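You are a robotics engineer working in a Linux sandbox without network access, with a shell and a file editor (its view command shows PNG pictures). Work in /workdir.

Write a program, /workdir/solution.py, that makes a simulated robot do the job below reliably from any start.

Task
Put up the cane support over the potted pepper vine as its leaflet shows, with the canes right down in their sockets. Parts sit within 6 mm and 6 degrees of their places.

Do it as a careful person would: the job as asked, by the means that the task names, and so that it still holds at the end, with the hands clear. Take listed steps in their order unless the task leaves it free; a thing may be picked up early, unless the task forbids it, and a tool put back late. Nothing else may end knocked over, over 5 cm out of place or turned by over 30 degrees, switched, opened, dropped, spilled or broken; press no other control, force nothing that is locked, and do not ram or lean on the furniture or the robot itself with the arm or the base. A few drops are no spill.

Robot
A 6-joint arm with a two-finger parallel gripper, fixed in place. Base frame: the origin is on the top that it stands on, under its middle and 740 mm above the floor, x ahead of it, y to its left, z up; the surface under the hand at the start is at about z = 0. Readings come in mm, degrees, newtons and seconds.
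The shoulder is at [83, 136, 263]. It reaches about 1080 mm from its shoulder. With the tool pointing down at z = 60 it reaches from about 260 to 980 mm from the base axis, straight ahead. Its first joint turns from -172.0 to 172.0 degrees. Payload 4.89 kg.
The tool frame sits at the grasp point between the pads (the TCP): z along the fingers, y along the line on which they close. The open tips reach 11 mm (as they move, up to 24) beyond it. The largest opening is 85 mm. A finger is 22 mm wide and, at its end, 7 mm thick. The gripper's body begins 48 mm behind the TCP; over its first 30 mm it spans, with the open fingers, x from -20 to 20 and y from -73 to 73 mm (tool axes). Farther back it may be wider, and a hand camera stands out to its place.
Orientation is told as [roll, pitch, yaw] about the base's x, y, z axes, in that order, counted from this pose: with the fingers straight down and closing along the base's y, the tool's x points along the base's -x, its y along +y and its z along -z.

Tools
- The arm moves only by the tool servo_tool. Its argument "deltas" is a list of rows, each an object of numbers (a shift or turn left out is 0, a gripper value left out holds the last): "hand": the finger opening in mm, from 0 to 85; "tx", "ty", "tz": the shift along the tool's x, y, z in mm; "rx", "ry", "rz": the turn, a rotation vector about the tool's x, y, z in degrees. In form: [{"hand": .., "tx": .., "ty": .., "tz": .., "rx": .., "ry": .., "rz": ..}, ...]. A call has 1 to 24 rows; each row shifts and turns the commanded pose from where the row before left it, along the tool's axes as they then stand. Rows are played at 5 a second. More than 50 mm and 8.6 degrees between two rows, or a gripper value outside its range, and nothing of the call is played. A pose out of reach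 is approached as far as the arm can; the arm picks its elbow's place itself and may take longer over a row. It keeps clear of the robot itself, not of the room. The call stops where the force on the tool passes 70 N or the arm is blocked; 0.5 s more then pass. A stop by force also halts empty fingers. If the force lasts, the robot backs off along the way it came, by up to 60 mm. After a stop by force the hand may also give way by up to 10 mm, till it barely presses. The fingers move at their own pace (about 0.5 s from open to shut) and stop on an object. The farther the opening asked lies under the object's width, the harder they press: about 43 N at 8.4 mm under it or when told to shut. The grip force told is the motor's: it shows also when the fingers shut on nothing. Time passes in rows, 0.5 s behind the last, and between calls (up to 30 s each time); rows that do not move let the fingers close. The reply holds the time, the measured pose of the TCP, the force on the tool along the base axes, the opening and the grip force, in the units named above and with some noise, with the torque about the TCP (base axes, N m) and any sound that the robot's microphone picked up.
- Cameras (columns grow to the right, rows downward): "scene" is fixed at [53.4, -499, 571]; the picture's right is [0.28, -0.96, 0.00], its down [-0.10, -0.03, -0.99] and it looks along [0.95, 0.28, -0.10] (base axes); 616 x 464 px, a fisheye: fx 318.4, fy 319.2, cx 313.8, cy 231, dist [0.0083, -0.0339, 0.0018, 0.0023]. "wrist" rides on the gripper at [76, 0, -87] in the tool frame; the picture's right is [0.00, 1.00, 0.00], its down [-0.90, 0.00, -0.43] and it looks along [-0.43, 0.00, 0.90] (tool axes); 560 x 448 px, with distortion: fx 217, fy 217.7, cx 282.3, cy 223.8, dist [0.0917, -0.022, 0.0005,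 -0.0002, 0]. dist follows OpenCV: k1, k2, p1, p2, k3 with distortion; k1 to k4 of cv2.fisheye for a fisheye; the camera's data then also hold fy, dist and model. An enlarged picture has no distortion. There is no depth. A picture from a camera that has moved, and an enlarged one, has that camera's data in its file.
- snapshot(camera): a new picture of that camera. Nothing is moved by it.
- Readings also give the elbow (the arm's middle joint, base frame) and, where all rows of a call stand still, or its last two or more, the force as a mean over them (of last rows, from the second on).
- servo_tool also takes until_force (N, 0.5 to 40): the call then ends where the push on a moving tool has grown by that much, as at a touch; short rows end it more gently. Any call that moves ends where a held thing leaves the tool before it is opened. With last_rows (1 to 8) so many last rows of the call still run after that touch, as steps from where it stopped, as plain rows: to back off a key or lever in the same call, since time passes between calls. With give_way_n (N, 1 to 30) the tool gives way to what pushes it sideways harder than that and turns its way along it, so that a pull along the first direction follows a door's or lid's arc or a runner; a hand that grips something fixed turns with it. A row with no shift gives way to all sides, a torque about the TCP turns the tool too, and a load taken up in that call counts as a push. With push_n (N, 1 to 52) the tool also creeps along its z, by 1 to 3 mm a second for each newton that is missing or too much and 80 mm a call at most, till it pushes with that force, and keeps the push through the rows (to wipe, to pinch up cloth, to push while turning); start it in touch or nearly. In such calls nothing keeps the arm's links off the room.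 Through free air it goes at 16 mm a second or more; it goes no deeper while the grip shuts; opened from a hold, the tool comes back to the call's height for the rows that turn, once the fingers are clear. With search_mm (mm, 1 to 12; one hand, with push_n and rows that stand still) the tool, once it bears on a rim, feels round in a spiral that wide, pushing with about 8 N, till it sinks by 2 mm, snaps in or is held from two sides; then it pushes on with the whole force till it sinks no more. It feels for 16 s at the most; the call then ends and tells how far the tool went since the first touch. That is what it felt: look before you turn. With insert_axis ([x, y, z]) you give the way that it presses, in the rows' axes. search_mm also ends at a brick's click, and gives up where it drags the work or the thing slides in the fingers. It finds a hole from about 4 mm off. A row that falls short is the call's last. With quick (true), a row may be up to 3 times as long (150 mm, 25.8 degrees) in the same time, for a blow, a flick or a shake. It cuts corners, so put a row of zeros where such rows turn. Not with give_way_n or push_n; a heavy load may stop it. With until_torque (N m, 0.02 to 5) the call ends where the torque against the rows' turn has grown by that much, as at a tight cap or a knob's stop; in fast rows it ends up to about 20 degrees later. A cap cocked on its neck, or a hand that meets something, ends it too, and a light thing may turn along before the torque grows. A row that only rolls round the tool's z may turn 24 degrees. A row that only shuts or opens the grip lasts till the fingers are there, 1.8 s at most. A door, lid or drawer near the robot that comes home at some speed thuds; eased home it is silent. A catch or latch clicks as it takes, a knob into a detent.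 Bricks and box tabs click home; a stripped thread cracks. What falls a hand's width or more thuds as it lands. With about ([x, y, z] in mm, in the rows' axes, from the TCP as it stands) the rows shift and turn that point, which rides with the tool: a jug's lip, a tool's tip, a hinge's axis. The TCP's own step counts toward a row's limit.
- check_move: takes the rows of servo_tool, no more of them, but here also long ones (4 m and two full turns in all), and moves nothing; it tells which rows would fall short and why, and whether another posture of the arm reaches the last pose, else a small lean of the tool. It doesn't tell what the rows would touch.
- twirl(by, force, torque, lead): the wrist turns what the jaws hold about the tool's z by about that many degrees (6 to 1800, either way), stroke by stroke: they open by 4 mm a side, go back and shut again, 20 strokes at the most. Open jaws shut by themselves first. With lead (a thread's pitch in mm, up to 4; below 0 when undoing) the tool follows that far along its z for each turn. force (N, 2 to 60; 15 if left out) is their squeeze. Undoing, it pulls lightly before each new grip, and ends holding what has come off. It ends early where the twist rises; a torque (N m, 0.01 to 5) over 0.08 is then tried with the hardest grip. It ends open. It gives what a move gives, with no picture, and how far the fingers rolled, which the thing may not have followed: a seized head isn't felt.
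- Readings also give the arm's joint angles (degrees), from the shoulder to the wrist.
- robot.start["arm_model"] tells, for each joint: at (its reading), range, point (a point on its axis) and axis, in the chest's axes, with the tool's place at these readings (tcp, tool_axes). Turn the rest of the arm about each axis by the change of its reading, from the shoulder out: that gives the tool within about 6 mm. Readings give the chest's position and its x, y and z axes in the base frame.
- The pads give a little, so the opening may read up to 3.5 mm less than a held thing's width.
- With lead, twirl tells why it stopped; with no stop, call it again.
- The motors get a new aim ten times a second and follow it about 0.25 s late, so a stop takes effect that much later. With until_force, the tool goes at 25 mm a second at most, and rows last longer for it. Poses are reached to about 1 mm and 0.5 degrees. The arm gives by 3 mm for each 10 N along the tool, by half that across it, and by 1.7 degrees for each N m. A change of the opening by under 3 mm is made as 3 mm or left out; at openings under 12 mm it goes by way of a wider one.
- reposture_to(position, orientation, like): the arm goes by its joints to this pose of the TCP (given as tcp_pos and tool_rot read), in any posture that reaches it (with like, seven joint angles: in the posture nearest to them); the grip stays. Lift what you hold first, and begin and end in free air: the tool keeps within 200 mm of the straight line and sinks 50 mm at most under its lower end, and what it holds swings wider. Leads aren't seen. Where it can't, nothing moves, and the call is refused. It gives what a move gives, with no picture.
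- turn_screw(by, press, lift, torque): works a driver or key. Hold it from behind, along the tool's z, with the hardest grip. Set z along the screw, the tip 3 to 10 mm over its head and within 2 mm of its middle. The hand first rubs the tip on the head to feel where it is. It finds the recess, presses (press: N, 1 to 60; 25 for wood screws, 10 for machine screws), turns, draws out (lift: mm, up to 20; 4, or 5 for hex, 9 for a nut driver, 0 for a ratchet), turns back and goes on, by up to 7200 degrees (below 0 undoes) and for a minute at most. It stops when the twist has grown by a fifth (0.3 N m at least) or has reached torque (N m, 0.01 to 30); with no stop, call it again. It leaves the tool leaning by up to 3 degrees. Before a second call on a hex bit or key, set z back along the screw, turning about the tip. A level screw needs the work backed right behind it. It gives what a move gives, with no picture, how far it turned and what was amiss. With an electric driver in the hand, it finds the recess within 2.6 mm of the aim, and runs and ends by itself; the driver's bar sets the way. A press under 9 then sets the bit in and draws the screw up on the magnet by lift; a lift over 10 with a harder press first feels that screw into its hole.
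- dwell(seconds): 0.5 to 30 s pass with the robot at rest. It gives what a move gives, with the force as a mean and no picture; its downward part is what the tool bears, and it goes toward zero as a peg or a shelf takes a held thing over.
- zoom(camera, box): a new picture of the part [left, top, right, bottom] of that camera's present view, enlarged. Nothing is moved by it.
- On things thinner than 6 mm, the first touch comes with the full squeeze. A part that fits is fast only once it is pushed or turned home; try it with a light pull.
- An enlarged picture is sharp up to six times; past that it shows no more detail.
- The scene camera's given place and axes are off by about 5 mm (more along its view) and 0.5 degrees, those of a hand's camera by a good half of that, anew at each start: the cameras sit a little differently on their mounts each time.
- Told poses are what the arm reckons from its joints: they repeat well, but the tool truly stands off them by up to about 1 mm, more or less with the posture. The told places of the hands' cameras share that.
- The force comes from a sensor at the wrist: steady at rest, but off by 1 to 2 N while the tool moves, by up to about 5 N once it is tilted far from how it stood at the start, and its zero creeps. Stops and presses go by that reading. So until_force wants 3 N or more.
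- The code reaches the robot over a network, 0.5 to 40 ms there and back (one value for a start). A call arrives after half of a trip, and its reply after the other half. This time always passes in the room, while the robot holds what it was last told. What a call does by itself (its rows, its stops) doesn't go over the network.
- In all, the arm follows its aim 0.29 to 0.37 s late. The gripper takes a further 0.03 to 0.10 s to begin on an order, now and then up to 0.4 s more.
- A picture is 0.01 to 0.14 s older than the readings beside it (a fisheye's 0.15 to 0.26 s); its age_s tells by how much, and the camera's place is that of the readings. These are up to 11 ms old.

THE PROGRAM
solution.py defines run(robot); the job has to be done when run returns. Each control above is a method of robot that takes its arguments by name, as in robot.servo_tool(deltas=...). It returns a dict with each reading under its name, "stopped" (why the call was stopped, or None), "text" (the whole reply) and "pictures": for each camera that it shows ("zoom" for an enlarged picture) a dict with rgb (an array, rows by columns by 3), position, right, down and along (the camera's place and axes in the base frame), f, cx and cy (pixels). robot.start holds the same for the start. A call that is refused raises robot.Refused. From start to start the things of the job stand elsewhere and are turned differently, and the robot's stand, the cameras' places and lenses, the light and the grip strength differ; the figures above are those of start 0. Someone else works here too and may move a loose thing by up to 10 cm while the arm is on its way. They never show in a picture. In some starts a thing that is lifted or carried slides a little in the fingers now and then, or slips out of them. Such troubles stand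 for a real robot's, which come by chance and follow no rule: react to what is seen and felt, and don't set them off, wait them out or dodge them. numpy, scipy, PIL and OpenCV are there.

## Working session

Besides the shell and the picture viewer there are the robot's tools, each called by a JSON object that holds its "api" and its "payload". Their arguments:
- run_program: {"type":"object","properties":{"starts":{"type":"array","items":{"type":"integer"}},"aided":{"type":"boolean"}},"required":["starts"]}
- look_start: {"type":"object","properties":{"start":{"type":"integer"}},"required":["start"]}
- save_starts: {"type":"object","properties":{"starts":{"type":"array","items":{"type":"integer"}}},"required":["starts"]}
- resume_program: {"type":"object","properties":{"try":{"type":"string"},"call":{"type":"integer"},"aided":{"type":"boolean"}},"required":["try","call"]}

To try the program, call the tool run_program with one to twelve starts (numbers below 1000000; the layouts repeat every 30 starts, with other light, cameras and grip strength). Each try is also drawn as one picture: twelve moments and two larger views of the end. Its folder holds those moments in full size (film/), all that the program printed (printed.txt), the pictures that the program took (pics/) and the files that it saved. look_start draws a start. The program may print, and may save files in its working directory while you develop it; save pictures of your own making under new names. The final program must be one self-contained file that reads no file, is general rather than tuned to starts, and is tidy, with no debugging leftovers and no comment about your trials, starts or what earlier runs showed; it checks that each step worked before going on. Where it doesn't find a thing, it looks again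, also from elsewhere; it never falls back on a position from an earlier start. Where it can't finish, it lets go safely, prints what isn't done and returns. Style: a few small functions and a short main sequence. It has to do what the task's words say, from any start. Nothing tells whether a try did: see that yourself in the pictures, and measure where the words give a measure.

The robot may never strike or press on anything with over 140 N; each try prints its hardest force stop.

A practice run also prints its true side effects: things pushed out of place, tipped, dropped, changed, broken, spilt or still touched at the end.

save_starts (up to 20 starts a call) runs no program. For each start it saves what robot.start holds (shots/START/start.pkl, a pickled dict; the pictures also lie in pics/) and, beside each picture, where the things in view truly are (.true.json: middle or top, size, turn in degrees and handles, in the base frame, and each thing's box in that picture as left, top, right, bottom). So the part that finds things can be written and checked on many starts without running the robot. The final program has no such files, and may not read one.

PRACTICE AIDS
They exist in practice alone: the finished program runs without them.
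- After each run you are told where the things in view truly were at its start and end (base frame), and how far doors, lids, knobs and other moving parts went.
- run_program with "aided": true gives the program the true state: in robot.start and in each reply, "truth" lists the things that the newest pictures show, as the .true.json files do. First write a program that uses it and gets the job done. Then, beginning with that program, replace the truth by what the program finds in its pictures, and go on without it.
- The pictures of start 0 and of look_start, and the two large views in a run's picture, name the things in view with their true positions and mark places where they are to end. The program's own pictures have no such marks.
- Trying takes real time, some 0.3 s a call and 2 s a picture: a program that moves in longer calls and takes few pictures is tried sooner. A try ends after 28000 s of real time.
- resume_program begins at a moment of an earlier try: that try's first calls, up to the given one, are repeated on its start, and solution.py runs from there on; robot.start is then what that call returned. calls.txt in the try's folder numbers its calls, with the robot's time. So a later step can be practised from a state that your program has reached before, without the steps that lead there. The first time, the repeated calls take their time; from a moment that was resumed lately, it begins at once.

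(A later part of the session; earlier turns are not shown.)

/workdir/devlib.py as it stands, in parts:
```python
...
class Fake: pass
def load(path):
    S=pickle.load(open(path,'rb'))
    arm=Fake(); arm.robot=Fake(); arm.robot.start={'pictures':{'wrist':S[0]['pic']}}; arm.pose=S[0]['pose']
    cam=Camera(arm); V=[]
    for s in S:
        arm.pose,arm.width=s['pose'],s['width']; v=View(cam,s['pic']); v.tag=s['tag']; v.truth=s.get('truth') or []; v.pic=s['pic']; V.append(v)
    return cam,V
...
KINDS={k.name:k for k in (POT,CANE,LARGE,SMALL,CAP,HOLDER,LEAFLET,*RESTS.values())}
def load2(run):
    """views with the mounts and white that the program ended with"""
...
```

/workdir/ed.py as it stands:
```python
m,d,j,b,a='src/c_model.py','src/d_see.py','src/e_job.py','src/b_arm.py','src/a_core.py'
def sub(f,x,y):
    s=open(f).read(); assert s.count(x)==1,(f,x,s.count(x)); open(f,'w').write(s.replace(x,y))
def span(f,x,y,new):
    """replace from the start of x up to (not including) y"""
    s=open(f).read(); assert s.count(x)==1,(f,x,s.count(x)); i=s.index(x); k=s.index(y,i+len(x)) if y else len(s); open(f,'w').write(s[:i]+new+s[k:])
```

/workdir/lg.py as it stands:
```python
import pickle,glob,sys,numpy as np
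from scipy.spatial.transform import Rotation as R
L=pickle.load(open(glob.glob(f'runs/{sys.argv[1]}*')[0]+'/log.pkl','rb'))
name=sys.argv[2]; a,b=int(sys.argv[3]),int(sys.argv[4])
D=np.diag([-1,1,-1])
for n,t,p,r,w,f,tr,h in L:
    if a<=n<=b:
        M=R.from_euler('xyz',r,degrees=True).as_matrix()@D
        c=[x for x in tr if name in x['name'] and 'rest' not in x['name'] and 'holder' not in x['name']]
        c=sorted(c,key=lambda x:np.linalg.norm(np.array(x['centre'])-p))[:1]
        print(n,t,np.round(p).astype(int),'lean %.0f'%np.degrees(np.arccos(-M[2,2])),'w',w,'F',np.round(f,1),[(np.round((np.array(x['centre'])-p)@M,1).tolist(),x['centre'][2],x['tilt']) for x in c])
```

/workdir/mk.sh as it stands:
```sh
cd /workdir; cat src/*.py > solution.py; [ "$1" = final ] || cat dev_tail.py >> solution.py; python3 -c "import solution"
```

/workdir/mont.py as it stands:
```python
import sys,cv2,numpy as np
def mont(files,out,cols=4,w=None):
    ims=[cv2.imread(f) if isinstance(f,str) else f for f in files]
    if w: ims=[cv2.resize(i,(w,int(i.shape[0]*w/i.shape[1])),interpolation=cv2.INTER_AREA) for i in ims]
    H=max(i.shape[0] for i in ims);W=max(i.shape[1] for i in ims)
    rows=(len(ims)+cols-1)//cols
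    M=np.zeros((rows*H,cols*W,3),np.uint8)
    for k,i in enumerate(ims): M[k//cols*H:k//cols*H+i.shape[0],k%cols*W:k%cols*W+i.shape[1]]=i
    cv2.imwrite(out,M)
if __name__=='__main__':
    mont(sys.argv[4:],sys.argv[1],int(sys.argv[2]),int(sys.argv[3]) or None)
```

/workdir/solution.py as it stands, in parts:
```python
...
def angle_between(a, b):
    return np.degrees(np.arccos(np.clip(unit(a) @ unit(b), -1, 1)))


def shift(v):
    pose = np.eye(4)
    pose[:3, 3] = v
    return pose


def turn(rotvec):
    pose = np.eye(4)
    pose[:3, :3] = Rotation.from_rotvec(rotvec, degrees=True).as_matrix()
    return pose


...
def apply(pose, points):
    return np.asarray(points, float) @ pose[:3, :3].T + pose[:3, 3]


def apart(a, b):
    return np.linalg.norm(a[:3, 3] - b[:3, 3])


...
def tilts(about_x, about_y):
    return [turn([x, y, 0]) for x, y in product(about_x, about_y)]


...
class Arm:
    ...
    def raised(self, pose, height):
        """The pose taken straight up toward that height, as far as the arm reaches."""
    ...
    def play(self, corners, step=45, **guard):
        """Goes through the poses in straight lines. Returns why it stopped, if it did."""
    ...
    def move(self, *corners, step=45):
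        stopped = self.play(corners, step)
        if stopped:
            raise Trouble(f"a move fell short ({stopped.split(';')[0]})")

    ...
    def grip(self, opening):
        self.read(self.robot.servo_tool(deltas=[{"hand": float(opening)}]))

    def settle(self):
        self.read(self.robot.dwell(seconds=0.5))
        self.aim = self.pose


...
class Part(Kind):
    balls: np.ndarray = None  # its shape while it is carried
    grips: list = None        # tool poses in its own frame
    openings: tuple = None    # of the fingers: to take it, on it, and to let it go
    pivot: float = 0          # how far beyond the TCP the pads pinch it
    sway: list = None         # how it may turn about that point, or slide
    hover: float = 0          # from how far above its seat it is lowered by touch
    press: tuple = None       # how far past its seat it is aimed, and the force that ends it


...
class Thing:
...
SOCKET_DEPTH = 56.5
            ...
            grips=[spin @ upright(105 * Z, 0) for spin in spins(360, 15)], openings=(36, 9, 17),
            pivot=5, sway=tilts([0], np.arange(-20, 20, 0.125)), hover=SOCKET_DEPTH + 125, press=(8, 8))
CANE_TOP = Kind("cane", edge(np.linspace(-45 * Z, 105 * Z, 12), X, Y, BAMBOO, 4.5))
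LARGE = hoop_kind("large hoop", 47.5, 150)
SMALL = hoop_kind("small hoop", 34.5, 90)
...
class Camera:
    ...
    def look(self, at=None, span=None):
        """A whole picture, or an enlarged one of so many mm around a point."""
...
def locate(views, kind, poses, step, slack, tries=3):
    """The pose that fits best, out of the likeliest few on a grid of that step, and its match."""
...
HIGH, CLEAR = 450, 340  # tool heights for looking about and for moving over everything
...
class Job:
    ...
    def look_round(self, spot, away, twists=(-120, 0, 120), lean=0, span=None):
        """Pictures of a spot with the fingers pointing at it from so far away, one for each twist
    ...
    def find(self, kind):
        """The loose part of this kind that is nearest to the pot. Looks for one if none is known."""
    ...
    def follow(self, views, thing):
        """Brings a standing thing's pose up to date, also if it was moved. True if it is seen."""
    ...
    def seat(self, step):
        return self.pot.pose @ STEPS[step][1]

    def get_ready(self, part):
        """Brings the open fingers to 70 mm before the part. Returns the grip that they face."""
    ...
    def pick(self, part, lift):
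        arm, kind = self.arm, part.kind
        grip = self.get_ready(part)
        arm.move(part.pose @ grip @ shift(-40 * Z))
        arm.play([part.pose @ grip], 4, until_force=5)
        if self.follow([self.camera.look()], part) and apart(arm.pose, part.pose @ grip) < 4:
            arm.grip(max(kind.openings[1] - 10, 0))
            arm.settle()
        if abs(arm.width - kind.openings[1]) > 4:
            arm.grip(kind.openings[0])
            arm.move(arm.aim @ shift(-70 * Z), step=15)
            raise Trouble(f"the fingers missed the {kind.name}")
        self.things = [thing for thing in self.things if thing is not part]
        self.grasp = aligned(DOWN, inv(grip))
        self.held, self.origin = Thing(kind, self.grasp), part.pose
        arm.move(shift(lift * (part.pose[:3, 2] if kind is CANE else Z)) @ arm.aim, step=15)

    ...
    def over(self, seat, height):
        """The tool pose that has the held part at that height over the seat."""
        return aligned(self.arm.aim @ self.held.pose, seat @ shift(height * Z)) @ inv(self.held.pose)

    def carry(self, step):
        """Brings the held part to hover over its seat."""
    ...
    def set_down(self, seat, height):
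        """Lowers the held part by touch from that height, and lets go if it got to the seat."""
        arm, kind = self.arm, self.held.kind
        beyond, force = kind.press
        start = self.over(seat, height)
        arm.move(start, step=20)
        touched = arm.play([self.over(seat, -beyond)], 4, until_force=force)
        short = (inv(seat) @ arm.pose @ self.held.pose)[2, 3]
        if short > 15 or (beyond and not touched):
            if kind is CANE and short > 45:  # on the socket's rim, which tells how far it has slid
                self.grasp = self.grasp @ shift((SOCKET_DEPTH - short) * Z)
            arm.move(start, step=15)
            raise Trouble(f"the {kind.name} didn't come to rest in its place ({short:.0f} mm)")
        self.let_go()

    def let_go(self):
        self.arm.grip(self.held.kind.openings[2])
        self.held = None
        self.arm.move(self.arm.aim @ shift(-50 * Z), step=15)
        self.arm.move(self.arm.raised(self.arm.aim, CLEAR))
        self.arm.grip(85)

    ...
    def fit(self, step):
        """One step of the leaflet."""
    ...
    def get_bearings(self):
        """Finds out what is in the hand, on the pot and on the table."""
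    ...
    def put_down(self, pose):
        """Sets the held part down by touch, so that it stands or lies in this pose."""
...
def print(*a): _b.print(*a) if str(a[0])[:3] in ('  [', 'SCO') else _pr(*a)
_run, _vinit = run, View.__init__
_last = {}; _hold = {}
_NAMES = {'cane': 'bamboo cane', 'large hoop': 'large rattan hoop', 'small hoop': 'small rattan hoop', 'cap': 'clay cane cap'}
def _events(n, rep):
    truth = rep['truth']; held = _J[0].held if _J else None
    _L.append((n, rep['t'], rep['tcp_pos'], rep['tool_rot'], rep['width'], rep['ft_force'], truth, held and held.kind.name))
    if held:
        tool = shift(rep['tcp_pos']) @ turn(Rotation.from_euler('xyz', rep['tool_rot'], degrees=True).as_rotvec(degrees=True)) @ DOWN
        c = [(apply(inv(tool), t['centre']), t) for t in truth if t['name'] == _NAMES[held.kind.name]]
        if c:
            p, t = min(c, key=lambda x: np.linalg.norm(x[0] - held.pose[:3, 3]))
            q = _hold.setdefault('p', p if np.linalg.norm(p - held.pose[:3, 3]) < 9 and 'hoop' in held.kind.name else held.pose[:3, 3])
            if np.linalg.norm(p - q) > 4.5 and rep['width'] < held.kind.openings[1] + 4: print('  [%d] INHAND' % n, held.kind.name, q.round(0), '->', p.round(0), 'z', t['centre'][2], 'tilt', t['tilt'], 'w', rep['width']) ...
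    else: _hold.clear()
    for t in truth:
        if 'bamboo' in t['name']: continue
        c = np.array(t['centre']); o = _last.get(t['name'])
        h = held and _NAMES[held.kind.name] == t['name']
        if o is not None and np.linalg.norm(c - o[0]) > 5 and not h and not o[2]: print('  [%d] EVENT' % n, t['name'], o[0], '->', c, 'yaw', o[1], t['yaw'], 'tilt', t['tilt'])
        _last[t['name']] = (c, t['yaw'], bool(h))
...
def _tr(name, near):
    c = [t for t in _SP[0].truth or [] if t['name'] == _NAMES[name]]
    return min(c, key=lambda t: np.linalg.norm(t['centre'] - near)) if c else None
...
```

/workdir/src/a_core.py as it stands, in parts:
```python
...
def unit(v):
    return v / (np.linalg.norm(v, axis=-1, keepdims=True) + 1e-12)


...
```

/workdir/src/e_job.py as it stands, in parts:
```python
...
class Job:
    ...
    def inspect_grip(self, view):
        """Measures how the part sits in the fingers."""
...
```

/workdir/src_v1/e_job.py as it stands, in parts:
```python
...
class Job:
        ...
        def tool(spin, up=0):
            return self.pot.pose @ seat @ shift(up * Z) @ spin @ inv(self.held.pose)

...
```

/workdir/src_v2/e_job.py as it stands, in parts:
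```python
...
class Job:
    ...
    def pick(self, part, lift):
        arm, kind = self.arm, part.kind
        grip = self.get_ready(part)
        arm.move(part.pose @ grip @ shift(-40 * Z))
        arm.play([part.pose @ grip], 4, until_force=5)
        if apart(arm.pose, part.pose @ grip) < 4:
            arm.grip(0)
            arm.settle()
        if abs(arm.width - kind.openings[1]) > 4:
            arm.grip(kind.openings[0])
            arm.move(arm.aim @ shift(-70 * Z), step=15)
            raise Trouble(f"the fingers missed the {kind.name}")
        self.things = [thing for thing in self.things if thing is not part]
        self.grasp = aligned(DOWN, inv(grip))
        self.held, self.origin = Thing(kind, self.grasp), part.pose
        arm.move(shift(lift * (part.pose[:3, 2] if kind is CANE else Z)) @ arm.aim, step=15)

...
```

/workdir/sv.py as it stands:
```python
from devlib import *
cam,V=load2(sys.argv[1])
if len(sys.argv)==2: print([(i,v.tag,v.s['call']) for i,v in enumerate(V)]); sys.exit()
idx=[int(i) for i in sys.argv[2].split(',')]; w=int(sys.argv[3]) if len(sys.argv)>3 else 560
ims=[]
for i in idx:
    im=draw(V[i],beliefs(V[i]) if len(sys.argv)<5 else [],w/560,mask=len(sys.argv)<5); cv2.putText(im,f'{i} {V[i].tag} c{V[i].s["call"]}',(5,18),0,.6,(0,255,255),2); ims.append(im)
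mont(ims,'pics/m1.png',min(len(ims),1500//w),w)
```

```bash
cd /workdir && cat > exp1.py <<'E'


def _run(robot):
    job = Job(robot); job.get_bearings()
    rv = job.review; job.review = lambda: None
    for s in range(3):
        for _ in range(3):
            try: job.fit(s); break
            except Trouble as e: print('T', e); job.arm.settle()
    arm = job.arm; out = {}
    for n in range(12):
        for kind, step in ((LARGE, 3),) if n < 6 or 1 else ((SMALL, 4),):
            h = (0, 6, 12)[n % 3]; kind.press = (-h, 4)
            try:
                part = job.find(kind); home = part.pose
                job.pick(part, 60); job.carry(step); seat = job.seat(step)
                lean = angle_between(job.held.pose[:3, 2], -Z)
                arm.move(job.over(seat, 40), step=20)
                arm.play([job.over(seat, h)], 4, until_force=4)
                t0 = _tr(kind.name, seat[:3, 3]); job.let_go(); job.camera.look(); t = _tr(kind.name, seat[:3, 3])
                out.setdefault(h, []).append('%d>%d z%d l%d' % (t0['tilt'], t['tilt'], t['centre'][2], lean))
                job.askew[step] = Thing(kind, shift(t['centre']))
                job.pick(job.askew[step], 140); del job.askew[step]
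                job.put_down(home); job.things.append(Thing(kind, home))
            except Trouble as e:
                print('T', n, e); return _b.print(out)
    _b.print(out)
E
sh mk.sh; cat exp1.py >> solution.py
```

```text
(no output)
```

{"api": "run_program", "payload": {"starts": [207,209,212,208], "aided": true}}

```text
start 207: the program ran to its end; ended at 294 s after 215 calls; force stops 0; side effects: none; picture: runs/040_start207/film.png
truly, at the start (base frame, mm): pepper vine pot middle [475.0, -241.0, 84.0], turned 176.0 degrees; bamboo cane middle [755.0, -171.0, 120.0], turned -174.0 degrees; bamboo cane middle [762.0, -235.0, 120.0], turned -174.0 degrees; bamboo cane middle [768.0, -300.0, 120.0], turned -174.0 degrees; large rattan hoop middle [276.0, -270.0, 16.0], turned -173.0 degrees; small rattan hoop middle [639.0, -304.0, 16.0], turned -167.0 degrees; clay cane cap middle [630.0, -83.0, 17.0], turned -21.0 degrees
truly, at the end (base frame, mm): pepper vine pot middle [475.0, -241.0, 84.0], turned 176.0 degrees; bamboo cane middle [444.0, -220.0, 142.0], turned -87.0 degrees; bamboo cane middle [508.0, -225.0, 142.0], turned 153.0 degrees; bamboo cane middle [472.0, -278.0, 142.0], turned -121.0 degrees; large rattan hoop middle [475.0, -241.0, 131.0], turned 144.0 degrees; small rattan hoop middle [639.0, -304.0, 16.0], turned -167.0 degrees; clay cane cap middle [630.0, -83.0, 17.0], turned -21.0 degrees; small hoop rest middle [639.0, -304.0, 6.0], turned -167.0 degrees; cane holder middle [762.0, -235.0, 23.0], turned -174.0 degrees; large hoop rest middle [276.0, -270.0, 6.0], turned -173.0 degrees; pepper vine support leaflet middle [200.0, -487.0, 133.0], turned 180.0 degrees
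  [167] INHAND large hoop [ -0. -34.  50.] -> [  1. -38.  46.] z 16.0 tilt 0 w 8.4
  [215] T 1 the fingers missed the large hoop
{0: ['1>1 z131 l23'], 6: ['1>4 z131 l25']}
SCORE 4 ['large  r0 z131 t4', 'small  r176 z16 t0', 'clay c r221 z17 t0']

start 209: the program ran to its end; ended at 308 s after 214 calls; force stops 0; side effects: none; picture: runs/040_start209/film.png
truly, at the start (base frame, mm): pepper vine pot middle [469.0, -266.0, 84.0], turned 175.0 degrees; bamboo cane middle [762.0, -188.0, 120.0], turned -150.0 degrees; bamboo cane middle [794.0, -244.0, 120.0], turned -150.0 degrees; bamboo cane middle [827.0, -301.0, 120.0], turned -150.0 degrees; large rattan hoop middle [266.0, -316.0, 16.0], turned -149.0 degrees; small rattan hoop middle [554.0, -440.0, 16.0], turned 178.0 degrees; clay cane cap middle [585.0, -55.0, 17.0], turned 48.0 degrees; pepper vine support leaflet middle [228.0, -530.0, 133.0], turned -177.0 degrees; large hoop rest middle [266.0, -316.0, 6.0], turned -149.0 degrees; small hoop rest middle [554.0, -440.0, 6.0], turned 178.0 degrees
truly, at the end (base frame, mm): pepper vine pot middle [469.0, -266.0, 84.0], turned 175.0 degrees; bamboo cane middle [502.0, -250.0, 142.0], turned -26.0 degrees; bamboo cane middle [439.0, -245.0, 142.0], turned -72.0 degrees; bamboo cane middle [465.0, -303.0, 142.0], turned -90.0 degrees; large rattan hoop middle [470.0, -266.0, 131.0], turned 90.0 degrees; small rattan hoop middle [554.0, -440.0, 16.0], turned 178.0 degrees; clay cane cap middle [585.0, -55.0, 17.0], turned 48.0 degrees; small hoop rest middle [554.0, -440.0, 6.0], turned 178.0 degrees; large hoop rest middle [266.0, -316.0, 6.0], turned -149.0 degrees; pepper vine support leaflet middle [228.0, -530.0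, 133.0], turned -177.0 degrees
  [166] INHAND large hoop [-2. 36. 51.] -> [-2. 41. 44.] z 20.0 tilt 7 w 8.8
  [214] T 1 the fingers missed the large hoop
{0: ['2>1 z131 l22'], 6: ['1>4 z131 l21']}
SCORE 4 ['large  r1 z131 t4', 'small  r194 z16 t0', 'clay c r241 z17 t0']

start 212: the program ran to its end; ended at 224 s after 161 calls; force stops 0; side effects: none; picture: runs/040_start212/film.png
truly, at the start (base frame, mm): pepper vine pot middle [419.0, -311.0, 84.0], turned 174.0 degrees; bamboo cane middle [631.0, -119.0, 120.0], turned -132.0 degrees; bamboo cane middle [679.0, -163.0, 120.0], turned -132.0 degrees; bamboo cane middle [727.0, -207.0, 120.0], turned -132.0 degrees; large rattan hoop middle [215.0, -312.0, 16.0], turned 165.0 degrees; small rattan hoop middle [496.0, -478.0, 16.0], turned -155.0 degrees; clay cane cap middle [514.0, -129.0, 17.0], turned 73.0 degrees; cane holder middle [679.0, -163.0, 23.0], turned -132.0 degrees
truly, at the end (base frame, mm): pepper vine pot middle [419.0, -311.0, 84.0], turned 174.0 degrees; bamboo cane middle [453.0, -295.0, 142.0], turned -8.0 degrees; bamboo cane middle [389.0, -289.0, 142.0], turned -69.0 degrees; bamboo cane middle [415.0, -348.0, 142.0], turned -90.0 degrees; large rattan hoop middle [420.0, -311.0, 132.0], turned -178.0 degrees; small rattan hoop middle [496.0, -478.0, 16.0], turned -155.0 degrees; clay cane cap middle [514.0, -129.0, 17.0], turned 73.0 degrees; small hoop rest middle [496.0, -478.0, 6.0], turned -155.0 degrees; cane holder middle [679.0, -163.0, 23.0], turned -132.0 degrees; large hoop rest middle [215.0, -312.0, 6.0], turned 165.0 degrees; pepper vine support leaflet middle [153.0, -528.0, 133.0], turned 179.0 degrees
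  [161] T 0 the fingers missed the large hoop
{0: ['4>5 z132 l24']}
SCORE 4 ['large  r1 z132 t5', 'small  r184 z16 t0', 'clay c r205 z17 t0']

start 208: the program ran to its end; ended at 615 s after 443 calls; force stops 0; side effects: none; picture: runs/040_start208/film.png
truly, at the start (base frame, mm): pepper vine pot middle [420.0, -352.0, 84.0], turned -169.0 degrees; bamboo cane middle [706.0, -163.0, 120.0], turned 166.0 degrees; bamboo cane middle [690.0, -226.0, 120.0], turned 166.0 degrees; bamboo cane middle [674.0, -289.0, 120.0], turned 166.0 degrees; large rattan hoop middle [228.0, -281.0, 16.0], turned -173.0 degrees; small rattan hoop middle [601.0, -431.0, 16.0], turned -180.0 degrees; clay cane cap middle [698.0, -455.0, 17.0], turned 40.0 degrees; pepper vine support leaflet middle [192.0, -580.0, 133.0], turned 178.0 degrees; large hoop rest middle [228.0, -281.0, 6.0], turned -173.0 degrees
truly, at the end (base frame, mm): pepper vine pot middle [420.0, -352.0, 84.0], turned -169.0 degrees; bamboo cane middle [427.0, -389.0, 142.0], turned -156.0 degrees; bamboo cane middle [385.0, -340.0, 142.0], turned -96.0 degrees; bamboo cane middle [448.0, -328.0, 142.0], turned -20.0 degrees; large rattan hoop middle [418.0, -352.0, 132.0], turned 105.0 degrees; small rattan hoop middle [601.0, -431.0, 16.0], turned -180.0 degrees; clay cane cap middle [698.0, -455.0, 17.0], turned 40.0 degrees; pepper vine support leaflet middle [192.0, -580.0, 133.0], turned 178.0 degrees; large hoop rest middle [229.0, -281.0, 6.0], turned -173.0 degrees; small hoop rest middle [601.0, -431.0, 6.0], turned -180.0 degrees; cane holder middle [690.0, -226.0, 23.0], turned 166.0 degrees
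  [115] T the cane didn't come to rest in its place (56 mm)
  [180] INHAND large hoop [ -0. -35.  51.] -> [ -0. -38.  46.] z 16.0 tilt 0 w 8.4
  [234] INHAND large hoop [ 0. 35. 51.] -> [-1. 38. 46.] z 16.0 tilt 0 w 8.4
  [288] INHAND large hoop [ 0. 35. 50.] -> [ 1. 39. 47.] z 16.0 tilt 0 w 8.1
  [341] INHAND large hoop [ -0. -34.  51.] -> [ -1. -38.  46.] z 16.0 tilt 0 w 8.4
  [395] INHAND large hoop [-0. 35. 50.] -> [ 0. 38. 45.] z 16.0 tilt 1 w 8.4
  [443] T 5 the fingers missed the large hoop
{0: ['0>0 z130 l22', '1>1 z131 l22'], 6: ['1>2 z131 l23', '1>1 z131 l23'], 12: ['1>3 z131 l21', '0>5 z132 l22']}
SCORE 4 ['large  r2 z132 t5', 'small  r197 z16 t0', 'clay c r296 z17 t0']
```

```bash
cd /workdir && cat > t11.py <<'E'
from devlib import *
np.set_printoptions(precision=1,suppress=True,linewidth=170)
from multiprocessing import Pool
NM={'large hoop':'large rattan hoop','small hoop':'small rattan hoop'}
def one(r):
    cam,V=load2(r); out=[]
    for i,v in enumerate(V[:-1]):
        h=v.s.get('held')
        if h and h[0] in NM and v.tag=='carry' and V[i+1].tag!='carry' and V[i+1].tag=='look_round':
            job=Job.__new__(Job); job.arm=Fake(); job.arm.pose=v.tool; job.held=Thing(KINDS[h[0]],h[1]); job.grasp=v.s['grasp']; job.inspect_grip(v)
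            t=[t for t in v.truth if t['name']==NM[h[0]]][0]; p=[t for t in v.truth if t['name']=='pepper vine pot'][0]
            out_=unit((v.tool[:3,3]-t['centre'])*[1,1,0]); B=np.c_[out_,np.cross(Z,out_),Z]
            est=v.tool@job.held.pose; nom=v.tool@v.s['grasp']
            k=i
            while V[k].tag!='get_ready': k-=1
            while V[k].tag!='look_round': k-=1
            pot0=V[k+1].s['things'][0][1]; pot1=V[i+1].s['things'][0][1]
            f=[t for t in V[i+1].truth if t['name']==NM[h[0]]][0]
            out.append((h[0][0],r[-3:],(est[:3,3]-t['centre'])@B,(nom[:3,3]-t['centre'])@B,((pot0[:3,3]-p['centre'])@B)[:2],((pot1[:3,3]-p['centre'])@B)[:2],angle_between(est[:3,2],Z),t['tilt'],f['tilt'],job.note))
    return out
runs=[x.split('/')[1] for x in sorted(glob.glob('runs/03[89]*'))]
R=sum(Pool(4).map(one,runs),[])
for k in 'ls':
    for o in R:
        if o[0]==k and (k=='l' or o[8]>1): print(*o[:6],'%.1f'%o[6],o[7],'->',o[8],'%.2f'%o[9])
    for c,nm in ((2,'est'),(3,'nom'),(4,'pot review'),(5,'pot hover')):
        A=np.array([o[c] for o in R if o[0]==k]); print(nm,A.mean(0),A.std(0))
E
nproc; python3 t11.py
```

```text
2
l 200 [-0.5  1.8  1.1] [-0.7  1.3 -0. ] [0.1 1.4] [-0.5  1.3] 0.3 1 -> 1 0.96
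l 201 [ 0.9 -0.7  1. ] [ 0.6 -0.2  1.1] [ 0.5 -0. ] [ 1.1 -0.2] 0.3 0 -> 4 0.94
l 202 [-0.3  0.8  0.9] [-0.5  0.   0.5] [-0.2  0.1] [0.2 0.5] 0.4 0 -> 0 0.99
l 203 [-0.2  0.3  0.8] [-0.4 -0.7 -0.1] [-0.4 -0.3] [-0.4 -0.4] 0.4 1 -> 1 1.00
l 204 [-0.  -0.2  0. ] [-0.2  0.4  1.6] [-0.2  0.2] [ 0.  -0.2] 0.3 0 -> 2 0.86
l 205 [0.1 0.8 0.9] [-0.3  0.1 -0.5] [-0.3  0.2] [-0.4  0.3] 0.2 0 -> 3 1.00
l 206 [ 0.1 -0.2  0.8] [-0.1 -0.6  5.5] [ 0.  -0.8] [-0.2  0.1] 0.4 0 -> 6 1.00
l 208 [-0.2  0.9  0.6] [-0.2  0.   0. ] [-0.  -0.6] [-0.5 -0.5] 0.3 0 -> 7 0.98
l 209 [-0.6  0.2  0.3] [-0.6  0.  -0.4] [-0.6 -0.5] [-0.3 -0.1] 0.4 1 -> 8 0.95
l 210 [-0.2 -1.1  0.5] [-0.5 -0.4  1.4] [-0.  -0.7] [ 0. -1.] 0.4 1 -> 1 0.91
l 211 [-0.4  0.9  1.1] [-0.4  0.1  0.6] [0.3 0.2] [0.4 0.4] 0.4 0 -> 1 0.96
l 213 [-0.1  0.6  0.9] [-0.2  0.6  4.2] [-0.2  0.3] [-0.3  0.8] 0.4 1 -> 2 0.98
l 214 [0.2 0.7 1. ] [-0.4  0.7 -0.2] [0.1 0. ] [ 0. -0.] 0.3 1 -> 2 0.92
l 215 [0.1 0.8 1.5] [0.1 0.  1. ] [-0.4  0.1] [-0.6 -0.2] 0.3 0 -> 2 0.95
l 216 [-0.  0.  1.] [-0.6 -0.4  0. ] [-0.3 -0.2] [-0.4  0. ] 0.4 0 -> 3 0.98
l 217 [0.1 0.5 0.2] [ 0.1  0.7 -0.1] [0.9 0.1] [ 0.7 -0.2] 0.6 1 -> 1 0.87
est [-0.1  0.4  0.8] [0.3 0.7 0.4]
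nom [-0.3  0.1  0.9] [0.3 0.5 1.6]
pot review [-0.1 -0. ] [0.4 0.5]
pot hover [-0.1  0. ] [0.5 0.5]
s 200 [-0.8  0.3  0. ] [-1.3  0.  -1.4] [-0.   1.5] [-0.1  0.7] 0.4 1 -> 2 0.90
s 202 [-0.6 -0.7  0. ] [-0.3 -0.   4.5] [ 0.1 -0.1] [ 0.3 -0.1] 0.4 2 -> 2 0.87
s 205 [-0.5 -0.3 -0.8] [-0.8 -0.2  0.5] [-0.2  0.3] [-0.3 -0.2] 0.3 180 -> 179 0.98
s 206 [-0.2 -0.1  0.5] [ 0.1 -0.6  6.1] [-0.1 -0.4] [-0.1  0.5] 0.9 2 -> 3 0.93
s 209 [-0.8 -0.1  0.4] [-1.  -0.1 -0.1] [-0.4 -0.6] [-0.2  0.5] 0.4 1 -> 3 0.97
s 215 [-0.5 -0.  -0.1] [-0.9  0.1 -1.6] [-0.5 -0.2] [-0.2 -0.9] 0.3 1 -> 2 0.69
est [-0.6 -0.3  0.1] [0.4 0.9 0.5]
nom [-0.7 -0.1  2.1] [0.4 0.4 2.7]
pot review [-0.2  0. ] [0.3 0.5]
pot hover [-0.1 -0.1] [0.3 0.5]
```

```bash
cd /workdir && cat > t12.py <<'E'
import pickle,glob,numpy as np
np.set_printoptions(precision=1,suppress=True)
for r in sorted(glob.glob('runs/03[89]*')):
    L=pickle.load(open(r+'/log.pkl','rb'))
    idx=[i for i,l in enumerate(L) if l[7]=='large hoop']
    if not idx: continue
    e=next((a for a,b in zip(idx,idx[1:]) if b>a+1),idx[-1])
    def can(l):
        p=[t for t in l[6] if t['name']=='pepper vine pot']
        if not p: return None
        p=np.array(p[0]['centre']); o=np.degrees(np.arctan2(l[2][1]-p[1],l[2][0]-p[0]))
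        return [(int((np.degrees(np.arctan2(t['centre'][1]-p[1],t['centre'][0]-p[0]))-o+180)%360-180),round(float(np.hypot(*(t['centre']-p)[:2])),1),t['tilt']) for t in l[6] if 'bamboo' in t['name']]
    h=lambda l:[(t['centre'][2],t['tilt']) for t in l[6] if t['name']=='large rattan hoop']
    print(r[-3:],sorted(can(L[e-2]) or []),'|',h(L[e-1]),h(L[e]),'F',np.array(L[e-1][5])-L[e-2][5],'z',L[e-1][2][2])
E
python3 t12.py
```

```text
200 [(-59, 37.5, 12), (59, 37.0, 12), (179, 37.7, 12)] | [(132.0, 1)] [(132.0, 1)] F [-0.3  0.8  1. ] z 148.4
201 [(-61, 38.3, 12), (58, 38.1, 12), (177, 36.7, 12)] | [(135.0, 5)] [(132.0, 4)] F [-1.3 -1.2  1. ] z 148.9
202 [(-179, 37.6, 13), (-59, 37.1, 12), (59, 37.4, 13)] | [(131.0, 0)] [(131.0, 0)] F [0.6 0.3 0.2] z 148.4
203 [(-59, 37.1, 12), (61, 37.4, 13), (179, 37.1, 12)] | [(132.0, 0)] [(132.0, 1)] F [-0.1 -1.1  0.9] z 148.9
204 [(-179, 37.3, 13), (-60, 36.9, 12), (60, 37.5, 12)] | [(130.0, 2)] [(130.0, 2)] F [2.6 0.5 2.4] z 148.4
205 [(-59, 37.0, 12), (60, 37.2, 13), (178, 37.7, 12)] | [(130.0, 3)] [(130.0, 3)] F [-1.9 -0.7  1.1] z 145.2
206 [(-62, 38.1, 13), (58, 37.1, 13), (178, 37.7, 12)] | [(133.0, 3)] [(132.0, 6)] F [-2.5  1.7  2. ] z 145.5
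207 [(-166, 36.7, 13), (-46, 37.4, 12), (72, 37.1, 12)] | [(11.0, 8)] [(11.0, 8)] F [-1.2  0.6  0. ] z 223.6
208 [(-178, 37.9, 12), (-59, 37.7, 12), (60, 36.9, 12)] | [(134.0, 5)] [(132.0, 7)] F [-2.8  0.8  0.9] z 146.1
209 [(-61, 37.2, 12), (58, 37.2, 12), (178, 37.2, 12)] | [(136.0, 7)] [(132.0, 8)] F [-1.9  0.9  0.9] z 147.0
210 [(-178, 37.2, 12), (-60, 37.2, 12), (60, 37.0, 12)] | [(131.0, 0)] [(130.0, 1)] F [-1.2 -1.2  1.9] z 147.4
211 [(-178, 37.6, 12), (-58, 37.0, 12), (62, 37.7, 12)] | [(132.0, 1)] [(132.0, 1)] F [1.6 0.9 0.5] z 148.7
212 [(-169, 37.6, 12), (-50, 37.2, 12), (69, 37.2, 12)] | [(56.0, 56)] [(15.0, 14)] F [0.1 0.3 0.3] z 296.2
213 [(-61, 37.0, 12), (58, 37.7, 12), (176, 38.1, 12)] | [(131.0, 2)] [(131.0, 2)] F [-2.4  0.9  1.7] z 144.7
214 [(-179, 36.9, 13), (-60, 37.6, 12), (59, 37.0, 12)] | [(132.0, 0)] [(131.0, 2)] F [ 0.  -2.4  0.2] z 148.1
215 [(-178, 38.3, 13), (-58, 37.1, 12), (63, 36.7, 13)] | [(133.0, 2)] [(132.0, 2)] F [1.  0.5 0.4] z 148.7
216 [(-179, 37.0, 13), (-60, 37.7, 13), (59, 36.9, 13)] | [(133.0, 1)] [(131.0, 3)] F [-0.8  0.7  1. ] z 148.6
217 [(-60, 37.7, 12), (60, 37.5, 12), (179, 37.0, 12)] | [(130.0, 1)] [(130.0, 1)] F [ 0.5 -0.9  1.9] z 146.1
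```

```bash
cd /workdir && cat > exp1.py <<'E'


def _run(robot):
    job = Job(robot); job.get_bearings()
    rv = job.review; job.review = lambda: None
    for s in range(3):
        for _ in range(3):
            try: job.fit(s); break
            except Trouble as e: print('T', e); job.arm.settle()
    arm = job.arm; out = {}; drift = []
    for kind, step, N in ((LARGE, 3, 9), (SMALL, 4, 6)):
        for n in range(N):
            h = (0, .8, 1.6)[n % 3]
            try:
                part = job.find(kind); home = part.pose
                job.pick(part, 60); job.carry(step); seat = job.seat(step)
                seat = shift(h * unit((seat - arm.pose)[:3, 3] * [1, 1, 0])) @ seat
                arm.move(job.over(seat, 25), step=20); a = arm.aim; arm.settle(); drift.append(round(float(np.hypot(*(a - arm.pose)[:2, 3])), 1))
                arm.play([job.over(seat, 20), job.over(seat, 0)], 4, until_force=4)
                t0 = _tr(kind.name, seat[:3, 3]); job.let_go(); vs = job.look_round(apply(job.pot.pose, 150 * Z), 200, lean=25, span=260, twists=(-90, 90)); t = _tr(kind.name, seat[:3, 3])
                p, _ = locate(vs, kind, [seat @ l for l in tilts(*[range(-12, 13, 4)] * 2)], 3, (4, 4, 4, 4, 4, 0))
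                out.setdefault((kind.name[0], h), []).append('%d>%d(%.0f) z%d' % (t0['tilt'], t['tilt'], angle_between(p[:3, 2], Z), t['centre'][2]))
                job.askew[step] = Thing(kind, p)
                job.pick(job.askew[step], 140 if step == 3 else 85); del job.askew[step]; job.inspect_grip(job.camera.look())
                job.put_down(home); job.things.append(Thing(kind, home))
            except Trouble as e:
                print('T', n, e); return _b.print(out, drift)
    _b.print(out, drift)
E
sh mk.sh; cat exp1.py >> solution.py; sed -i 's/if np.linalg.norm(p - q) > 4.5 and/if np.linalg.norm(p - q) > 9 and/' solution.py
```

```text
(no output)
```

{"api": "run_program", "payload": {"starts": [206,209,212,208], "aided": true}}

```text
start 206: the program ran to its end; ended at 657 s after 463 calls; force stops 0; side effects: none; picture: runs/041_start206/film.png
truly, at the start (base frame, mm): pepper vine pot middle [416.0, -360.0, 84.0], turned 178.0 degrees; bamboo cane middle [677.0, -318.0, 120.0], turned -150.0 degrees; bamboo cane middle [710.0, -374.0, 120.0], turned -150.0 degrees; bamboo cane middle [742.0, -430.0, 120.0], turned -150.0 degrees; large rattan hoop middle [235.0, -269.0, 16.0], turned 164.0 degrees; small rattan hoop middle [460.0, -545.0, 16.0], turned 156.0 degrees; clay cane cap middle [610.0, -212.0, 17.0], turned 159.0 degrees
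truly, at the end (base frame, mm): pepper vine pot middle [416.0, -360.0, 84.0], turned 178.0 degrees; bamboo cane middle [448.0, -343.0, 142.0], turned -118.0 degrees; bamboo cane middle [384.0, -341.0, 142.0], turned 52.0 degrees; bamboo cane middle [415.0, -397.0, 142.0], turned -106.0 degrees; large rattan hoop middle [416.0, -360.0, 130.0], turned -41.0 degrees; small rattan hoop middle [460.0, -545.0, 16.0], turned 156.0 degrees; clay cane cap middle [610.0, -212.0, 17.0], turned 159.0 degrees; large hoop rest middle [235.0, -269.0, 6.0], turned 164.0 degrees; small hoop rest middle [460.0, -545.0, 6.0], turned 156.0 degrees; pepper vine support leaflet middle [126.0, -573.0, 133.0], turned 179.0 degrees; cane holder middle [710.0, -374.0, 23.0], turned -150.0 degrees
  [178] INHAND large hoop [  0. -43.  37.] -> [  0. -38.  46.] z 146.0 tilt 11 w 8.4
  [274] INHAND large hoop [ 0. 38. 46.] -> [-1. 33. 54.] z 260.0 tilt 11 w 8.0
  [463] T 4 the fingers missed the large hoop
{('l', 0): ['1>1(1) z130', '0>0(1) z130'], ('l', 0.8): ['0>1(0) z130', '0>1(1) z130'], ('l', 1.6): ['1>3(3) z131']} [0.3, 0.5, 1.0, 0.3, 0.0]
SCORE 4 ['large  r0 z130 t1', 'small  r190 z16 t0', 'clay c r244 z17 t0']

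start 209: the program ran to its end; ended at 36 s after 29 calls; force stops 0; side effects: none; picture: runs/041_start209/film.png
truly, at the start (base frame, mm): pepper vine pot middle [469.0, -266.0, 84.0], turned 175.0 degrees; bamboo cane middle [762.0, -188.0, 120.0], turned -150.0 degrees; bamboo cane middle [794.0, -244.0, 120.0], turned -150.0 degrees; bamboo cane middle [827.0, -301.0, 120.0], turned -150.0 degrees; large rattan hoop middle [266.0, -316.0, 16.0], turned -149.0 degrees; small rattan hoop middle [554.0, -440.0, 16.0], turned 178.0 degrees; clay cane cap middle [585.0, -55.0, 17.0], turned 48.0 degrees; pepper vine support leaflet middle [228.0, -530.0, 133.0], turned -177.0 degrees; large hoop rest middle [266.0, -316.0, 6.0], turned -149.0 degrees; small hoop rest middle [554.0, -440.0, 6.0], turned 178.0 degrees
truly, at the end (base frame, mm): pepper vine pot middle [464.0, -195.0, 84.0], turned 175.0 degrees; bamboo cane middle [762.0, -188.0, 120.0], turned -150.0 degrees; bamboo cane middle [794.0, -244.0, 120.0], turned -150.0 degrees; bamboo cane middle [827.0, -301.0, 120.0], turned -150.0 degrees; large rattan hoop middle [266.0, -316.0, 16.0], turned -149.0 degrees; small rattan hoop middle [554.0, -440.0, 16.0], turned 178.0 degrees; clay cane cap middle [585.0, -55.0, 17.0], turned 48.0 degrees; small hoop rest middle [554.0, -440.0, 6.0], turned 178.0 degrees; large hoop rest middle [266.0, -316.0, 6.0], turned -149.0 degrees; cane holder middle [795.0, -244.0, 23.0], turned -150.0 degrees; pepper vine support leaflet middle [228.0, -530.0, 133.0], turned -177.0 degrees
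  [19] EVENT pepper vine pot [ 469. -266.   84.] -> [ 464. -195.   84.] yaw 175.0 175.0 tilt 0
  [29] TROUBLE the pictures of the pot don't agree
SCORE 0 ['bamboo r298 z120 t0', 'bamboo r334 z120 t0', 'bamboo r378 z120 t0', 'large  r232 z16 t0', 'small  r261 z16 t0', 'clay c r185 z17 t0']

start 212: the program ran to its end; ended at 251 s after 172 calls; force stops 0; side effects: pv hoop large is still touched; picture: runs/041_start212/film.png
truly, at the start (base frame, mm): pepper vine pot middle [419.0, -311.0, 84.0], turned 174.0 degrees; bamboo cane middle [631.0, -119.0, 120.0], turned -132.0 degrees; bamboo cane middle [679.0, -163.0, 120.0], turned -132.0 degrees; bamboo cane middle [727.0, -207.0, 120.0], turned -132.0 degrees; large rattan hoop middle [215.0, -312.0, 16.0], turned 165.0 degrees; small rattan hoop middle [496.0, -478.0, 16.0], turned -155.0 degrees; clay cane cap middle [514.0, -129.0, 17.0], turned 73.0 degrees; cane holder middle [679.0, -163.0, 23.0], turned -132.0 degrees
truly, at the end (base frame, mm): pepper vine pot middle [419.0, -311.0, 84.0], turned 174.0 degrees; bamboo cane middle [453.0, -295.0, 142.0], turned -10.0 degrees; bamboo cane middle [389.0, -289.0, 142.0], turned -69.0 degrees; bamboo cane middle [415.0, -348.0, 142.0], turned -87.0 degrees; large rattan hoop middle [419.0, -309.0, 265.0], turned -178.0 degrees; small rattan hoop middle [496.0, -478.0, 16.0], turned -155.0 degrees; clay cane cap middle [514.0, -129.0, 17.0], turned 73.0 degrees; large hoop rest middle [215.0, -312.0, 6.0], turned 165.0 degrees; small hoop rest middle [496.0, -478.0, 6.0], turned -155.0 degrees; cane holder middle [679.0, -163.0, 23.0], turned -132.0 degrees; pepper vine support leaflet middle [153.0, -528.0, 133.0], turned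 179.0 degrees
  [172] T 0 there is no room for the hand
{('l', 0): ['0>0(1) z131']} [0.4]
SCORE 3 ['large  r2 z265 t6', 'small  r184 z16 t0', 'clay c r205 z17 t0']

start 208: the program ran to its end; ended at 339 s after 237 calls; force stops 0; side effects: pv hoop large is still touched; picture: runs/041_start208/film.png
truly, at the start (base frame, mm): pepper vine pot middle [420.0, -352.0, 84.0], turned -169.0 degrees; bamboo cane middle [706.0, -163.0, 120.0], turned 166.0 degrees; bamboo cane middle [690.0, -226.0, 120.0], turned 166.0 degrees; bamboo cane middle [674.0, -289.0, 120.0], turned 166.0 degrees; large rattan hoop middle [228.0, -281.0, 16.0], turned -173.0 degrees; small rattan hoop middle [601.0, -431.0, 16.0], turned -180.0 degrees; clay cane cap middle [698.0, -455.0, 17.0], turned 40.0 degrees; pepper vine support leaflet middle [192.0, -580.0, 133.0], turned 178.0 degrees; large hoop rest middle [228.0, -281.0, 6.0], turned -173.0 degrees
truly, at the end (base frame, mm): pepper vine pot middle [420.0, -352.0, 84.0], turned -169.0 degrees; bamboo cane middle [427.0, -389.0, 142.0], turned -153.0 degrees; bamboo cane middle [385.0, -340.0, 142.0], turned -101.0 degrees; bamboo cane middle [448.0, -328.0, 142.0], turned -21.0 degrees; large rattan hoop middle [421.0, -352.0, 262.0], turned 0.0 degrees; small rattan hoop middle [601.0, -431.0, 16.0], turned -180.0 degrees; clay cane cap middle [698.0, -455.0, 17.0], turned 40.0 degrees; small hoop rest middle [601.0, -431.0, 6.0], turned -180.0 degrees; cane holder middle [690.0, -226.0, 23.0], turned 165.0 degrees; large hoop rest middle [228.0, -281.0, 6.0], turned -173.0 degrees; pepper vine support leaflet middle [192.0, -580.0, 133.0], turned 178.0 degrees
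  [237] T 1 there is no room for the hand
{('l', 0): ['0>0(2) z130'], ('l', 0.8): ['1>1(2) z131']} [1.0, 0.3]
SCORE 3 ['large  r1 z262 t9', 'small  r197 z16 t0', 'clay c r296 z17 t0']
```

```bash
cd /workdir && python3 lg.py 041_start206 large 452 463; python3 - <<'E'
from devlib import *
S=pickle.load(open('runs/041_start206/shots.pkl','rb')); print(len(S),[(s['tag'],s['call']) for s in S[-5:]])
E
python3 sv.py 041_start206 -3,-2,-1 500
```

```text
452 645.9 [ 328 -407  340] lean 35 w 19.2 F [1.9 0.4 0. ] [([2.3, -39.6, 229.3], 130.0, 1)]
453 646.9 [ 328 -407  340] lean 35 w 19.2 F [2.  0.4 0.4] [([2.3, -39.6, 229.3], 130.0, 1)]
455 648.4 [ 327 -406  202] lean 36 w 19.2 F [1.7 0.3 1.1] [([0.1, 39.8, 116.5], 130.0, 1)]
456 649.4 [ 327 -406  202] lean 35 w 19.2 F [1.8 0.3 1.3] [([0.1, 40.0, 116.7], 130.0, 1)]
458 650.4 [ 343 -399  177] lean 35 w 19.2 F [ 1.7 -0.4  0.4] [([-0.4, 40.1, 86.3], 130.0, 1)]
459 653.0 [ 364 -389  145] lean 35 w 19.2 F [ 1.5 -0.2  0.8] [([0.4, 40.2, 46.8], 130.0, 1)]
460 654.0 [ 364 -389  145] lean 35 w 19.2 F [ 1.6 -0.3  0.2] [([0.2, 40.1, 46.8], 130.0, 1)]
462 654.9 [ 364 -389  145] lean 35 w 19.2 F [ 1.6 -0.3  0.9] [([0.2, 40.1, 46.8], 130.0, 1)]
463 656.5 [ 327 -407  202] lean 35 w 19.2 F [1.8 0.2 0. ] [([0.0, 40.2, 116.9], 130.0, 1)]
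87 [('look_round', 444), ('look_round', 449), ('get_ready', 454), ('get_ready', 457), ('pick', 461)]
```

View /workdir/pics/m1.png

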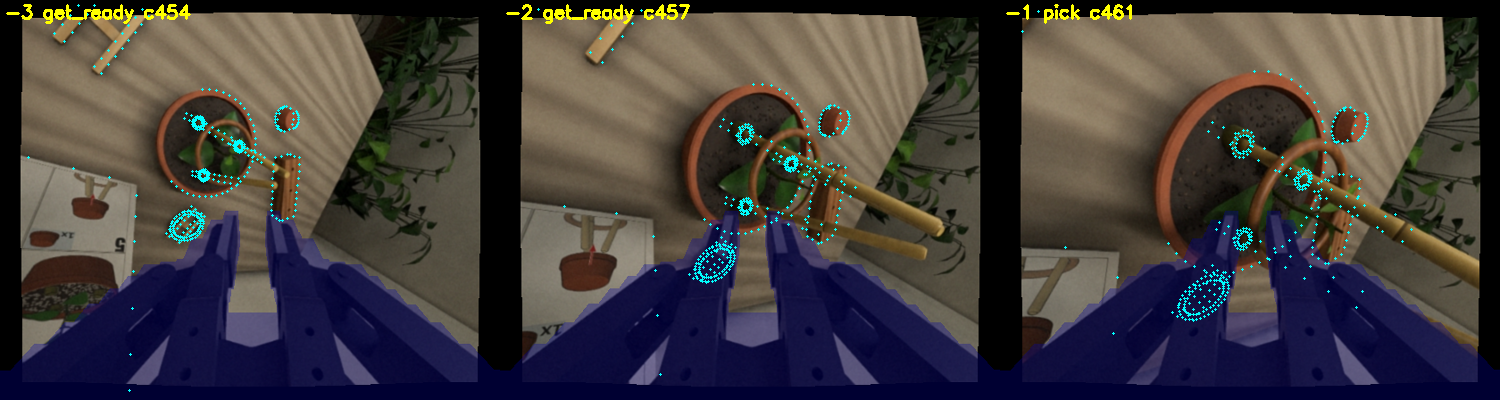

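```bash
cd /workdir && cat > t13.py <<'E'
import pickle,glob,numpy as np,sys
from scipy.spatial.transform import Rotation as R
np.set_printoptions(precision=0,suppress=True)
D=np.diag([-1,1,-1]); NM={'cane':'bamboo cane','large hoop':'large rattan hoop','small hoop':'small rattan hoop','cap':'clay cane cap'}
cnt={}
for r in sorted(sum((glob.glob('runs/'+p+'*') for p in sys.argv[1:]),[])):
    try: L=pickle.load(open(r+'/log.pkl','rb'))
    except Exception: continue
    prev=None
    for n,t,p,rot,w,f,tr,h in L:
        if not h: prev=None; continue
        M=R.from_euler('xyz',rot,degrees=True).as_matrix()@D
        c=[x for x in tr if x['name']==NM[h]]
        if not c: continue
        c=min(c,key=lambda x:np.linalg.norm((np.array(x['centre'])-p)@M-[0,0,105 if h=='cane' else 20])); q=(np.array(c['centre'])-p)@M
        if prev is None: cnt[h]=cnt.get(h,0)+1
        elif np.linalg.norm(q-prev[0])>2.3 and p[2]>=prev[1]-1 and w<prev[2]+3: print(r[5:8],r[-3:],n,h,prev[0],q,'z%.0f>%.0f'%(prev[1],p[2]),'w',prev[2],w,'lean %.0f'%np.degrees(np.arccos(-M[2,2])),'tilt',c['tilt'])
        prev=(q,p[2],w)
print(cnt)
E
python3 t13.py 026 027 035 036 037 038 039 | cut -c1-110
```

```text
026 150 147 small hoop [  1. -29.  34.] [  0. -25.  40.] z80>340 w 9.2 8.5 lean 31 tilt 12
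027 156 178 small hoop [ -1. -30.  34.] [  0. -24.  40.] z80>341 w 9.2 8.4 lean 31 tilt 13
027 179 147 small hoop [ -0. -28.  34.] [ -0. -24.  38.] z81>340 w 9.1 8.3 lean 31 tilt 12
038 200 46 cane [  1.   1. 106.] [ -1.  -1. 105.] z286>525 w 8.8 8.8 lean 8 tilt 8
038 205 217 small hoop [ 0. 32. 30.] [ -5. -62. 217.] z92>245 w 9.7 0.0 lean 23 tilt 168
038 205 218 small hoop [ -5. -62. 217.] [ -4. -65. 220.] z245>244 w 0.0 0.0 lean 23 tilt 180
039 207 177 large hoop [  0. -43.  37.] [  8.  96. 190.] z92>224 w 8.8 0.0 lean 23 tilt 8
039 212 178 large hoop [ -0. -32.  55.] [ -9.  48. 241.] z92>296 w 7.9 0.0 lean 23 tilt 56
039 212 179 large hoop [ -9.  48. 241.] [-10.  36. 290.] z296>296 w 0.0 0.0 lean 23 tilt 14
039 213 174 large hoop [ -0. -43.  36.] [ -0. -42.  39.] z92>340 w 8.8 8.8 lean 23 tilt 5
{'cane': 87, 'large hoop': 31, 'small hoop': 25, 'cap': 22}
```

```bash
cd /workdir && python3 - <<'E'
from ed import *
sub(j,"if self.follow([self.camera.look()], part) and apart(arm.pose, part.pose @ grip) < 4:","if apart(arm.pose, part.pose @ grip) < 4:")
sub(j,'''        touched = arm.play([self.over(seat, -beyond)], 4, until_force=force)
''','''        near = min(kind.lead, height)
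        touched = arm.play([self.over(seat, near)], 4, until_force=force)
        if not touched:
            arm.settle()  # takes out the drift of the way so far
            touched = arm.play([self.over(seat, near - 4), self.over(seat, -beyond)], 4,
                               until_force=force)
''')
sub(m,'''    press: tuple''','''    lead: float = 20          # and how far above it is lined up for the last time
    press: tuple''')
sub(m,"hover=SOCKET_DEPTH + 125, press","hover=SOCKET_DEPTH + 125,\n            lead=SOCKET_DEPTH + 15, press")
E
cat > exp2.py <<'E'


_events = lambda n, rep: None
def _run(robot):
    job = Job(robot)
    for _ in range(2):
        try: job.get_bearings(); break
        except Trouble: pass
    arm = job.arm; rng = np.random.default_rng(0)
    for kind in (LARGE, SMALL):
        part = job.find(kind); grip = job.get_ready(part); out = []
        def state():
            t = _tr(kind.name, arm.pose[:3, 3]); return np.array(t['centre']), t['tilt']
        for n in range(25):
            c, tilt = state()
            if abs(c[2] - 16) > 1 or tilt > 1 or np.linalg.norm(c - part.pose[:3, 3]) > 12: out.append('off %s' % c); break
            g = shift([*c[:2], 15.5]) @ turn(rng.uniform(-8, 8) * Z) @ grip
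            arm.move(g @ shift(-30 * Z), g, step=15); arm.grip(0); arm.settle(); w = arm.width; low = arm.aim
            st = arm.play([shift(60 * Z) @ low], 15); t1 = state()[1]
            st = st or arm.play([arm.raised(arm.aim, CLEAR)]); t2 = state()[1]
            out.append('%.1f' % w + (':%d>%d' % (t1, t2) if t2 > 2 else '') + ('DROP z%d' % arm.pose[2, 3] if st else ''))
            if st: arm.settle(); arm.grip(19); continue
            arm.move(shift(30 * Z) @ low); arm.play([low], 6, until_force=5); arm.grip(19); arm.settle(); arm.move(arm.aim @ shift(-30 * Z), step=15)
        _b.print(kind.name, 'lean %.0f' % angle_between(grip[:3, 2], -Z), ' '.join(out))
        arm.move(arm.raised(arm.aim, CLEAR))
_score = lambda t: None
E
sh mk.sh; cat exp2.py >> solution.py
```

```text
(no output)
```

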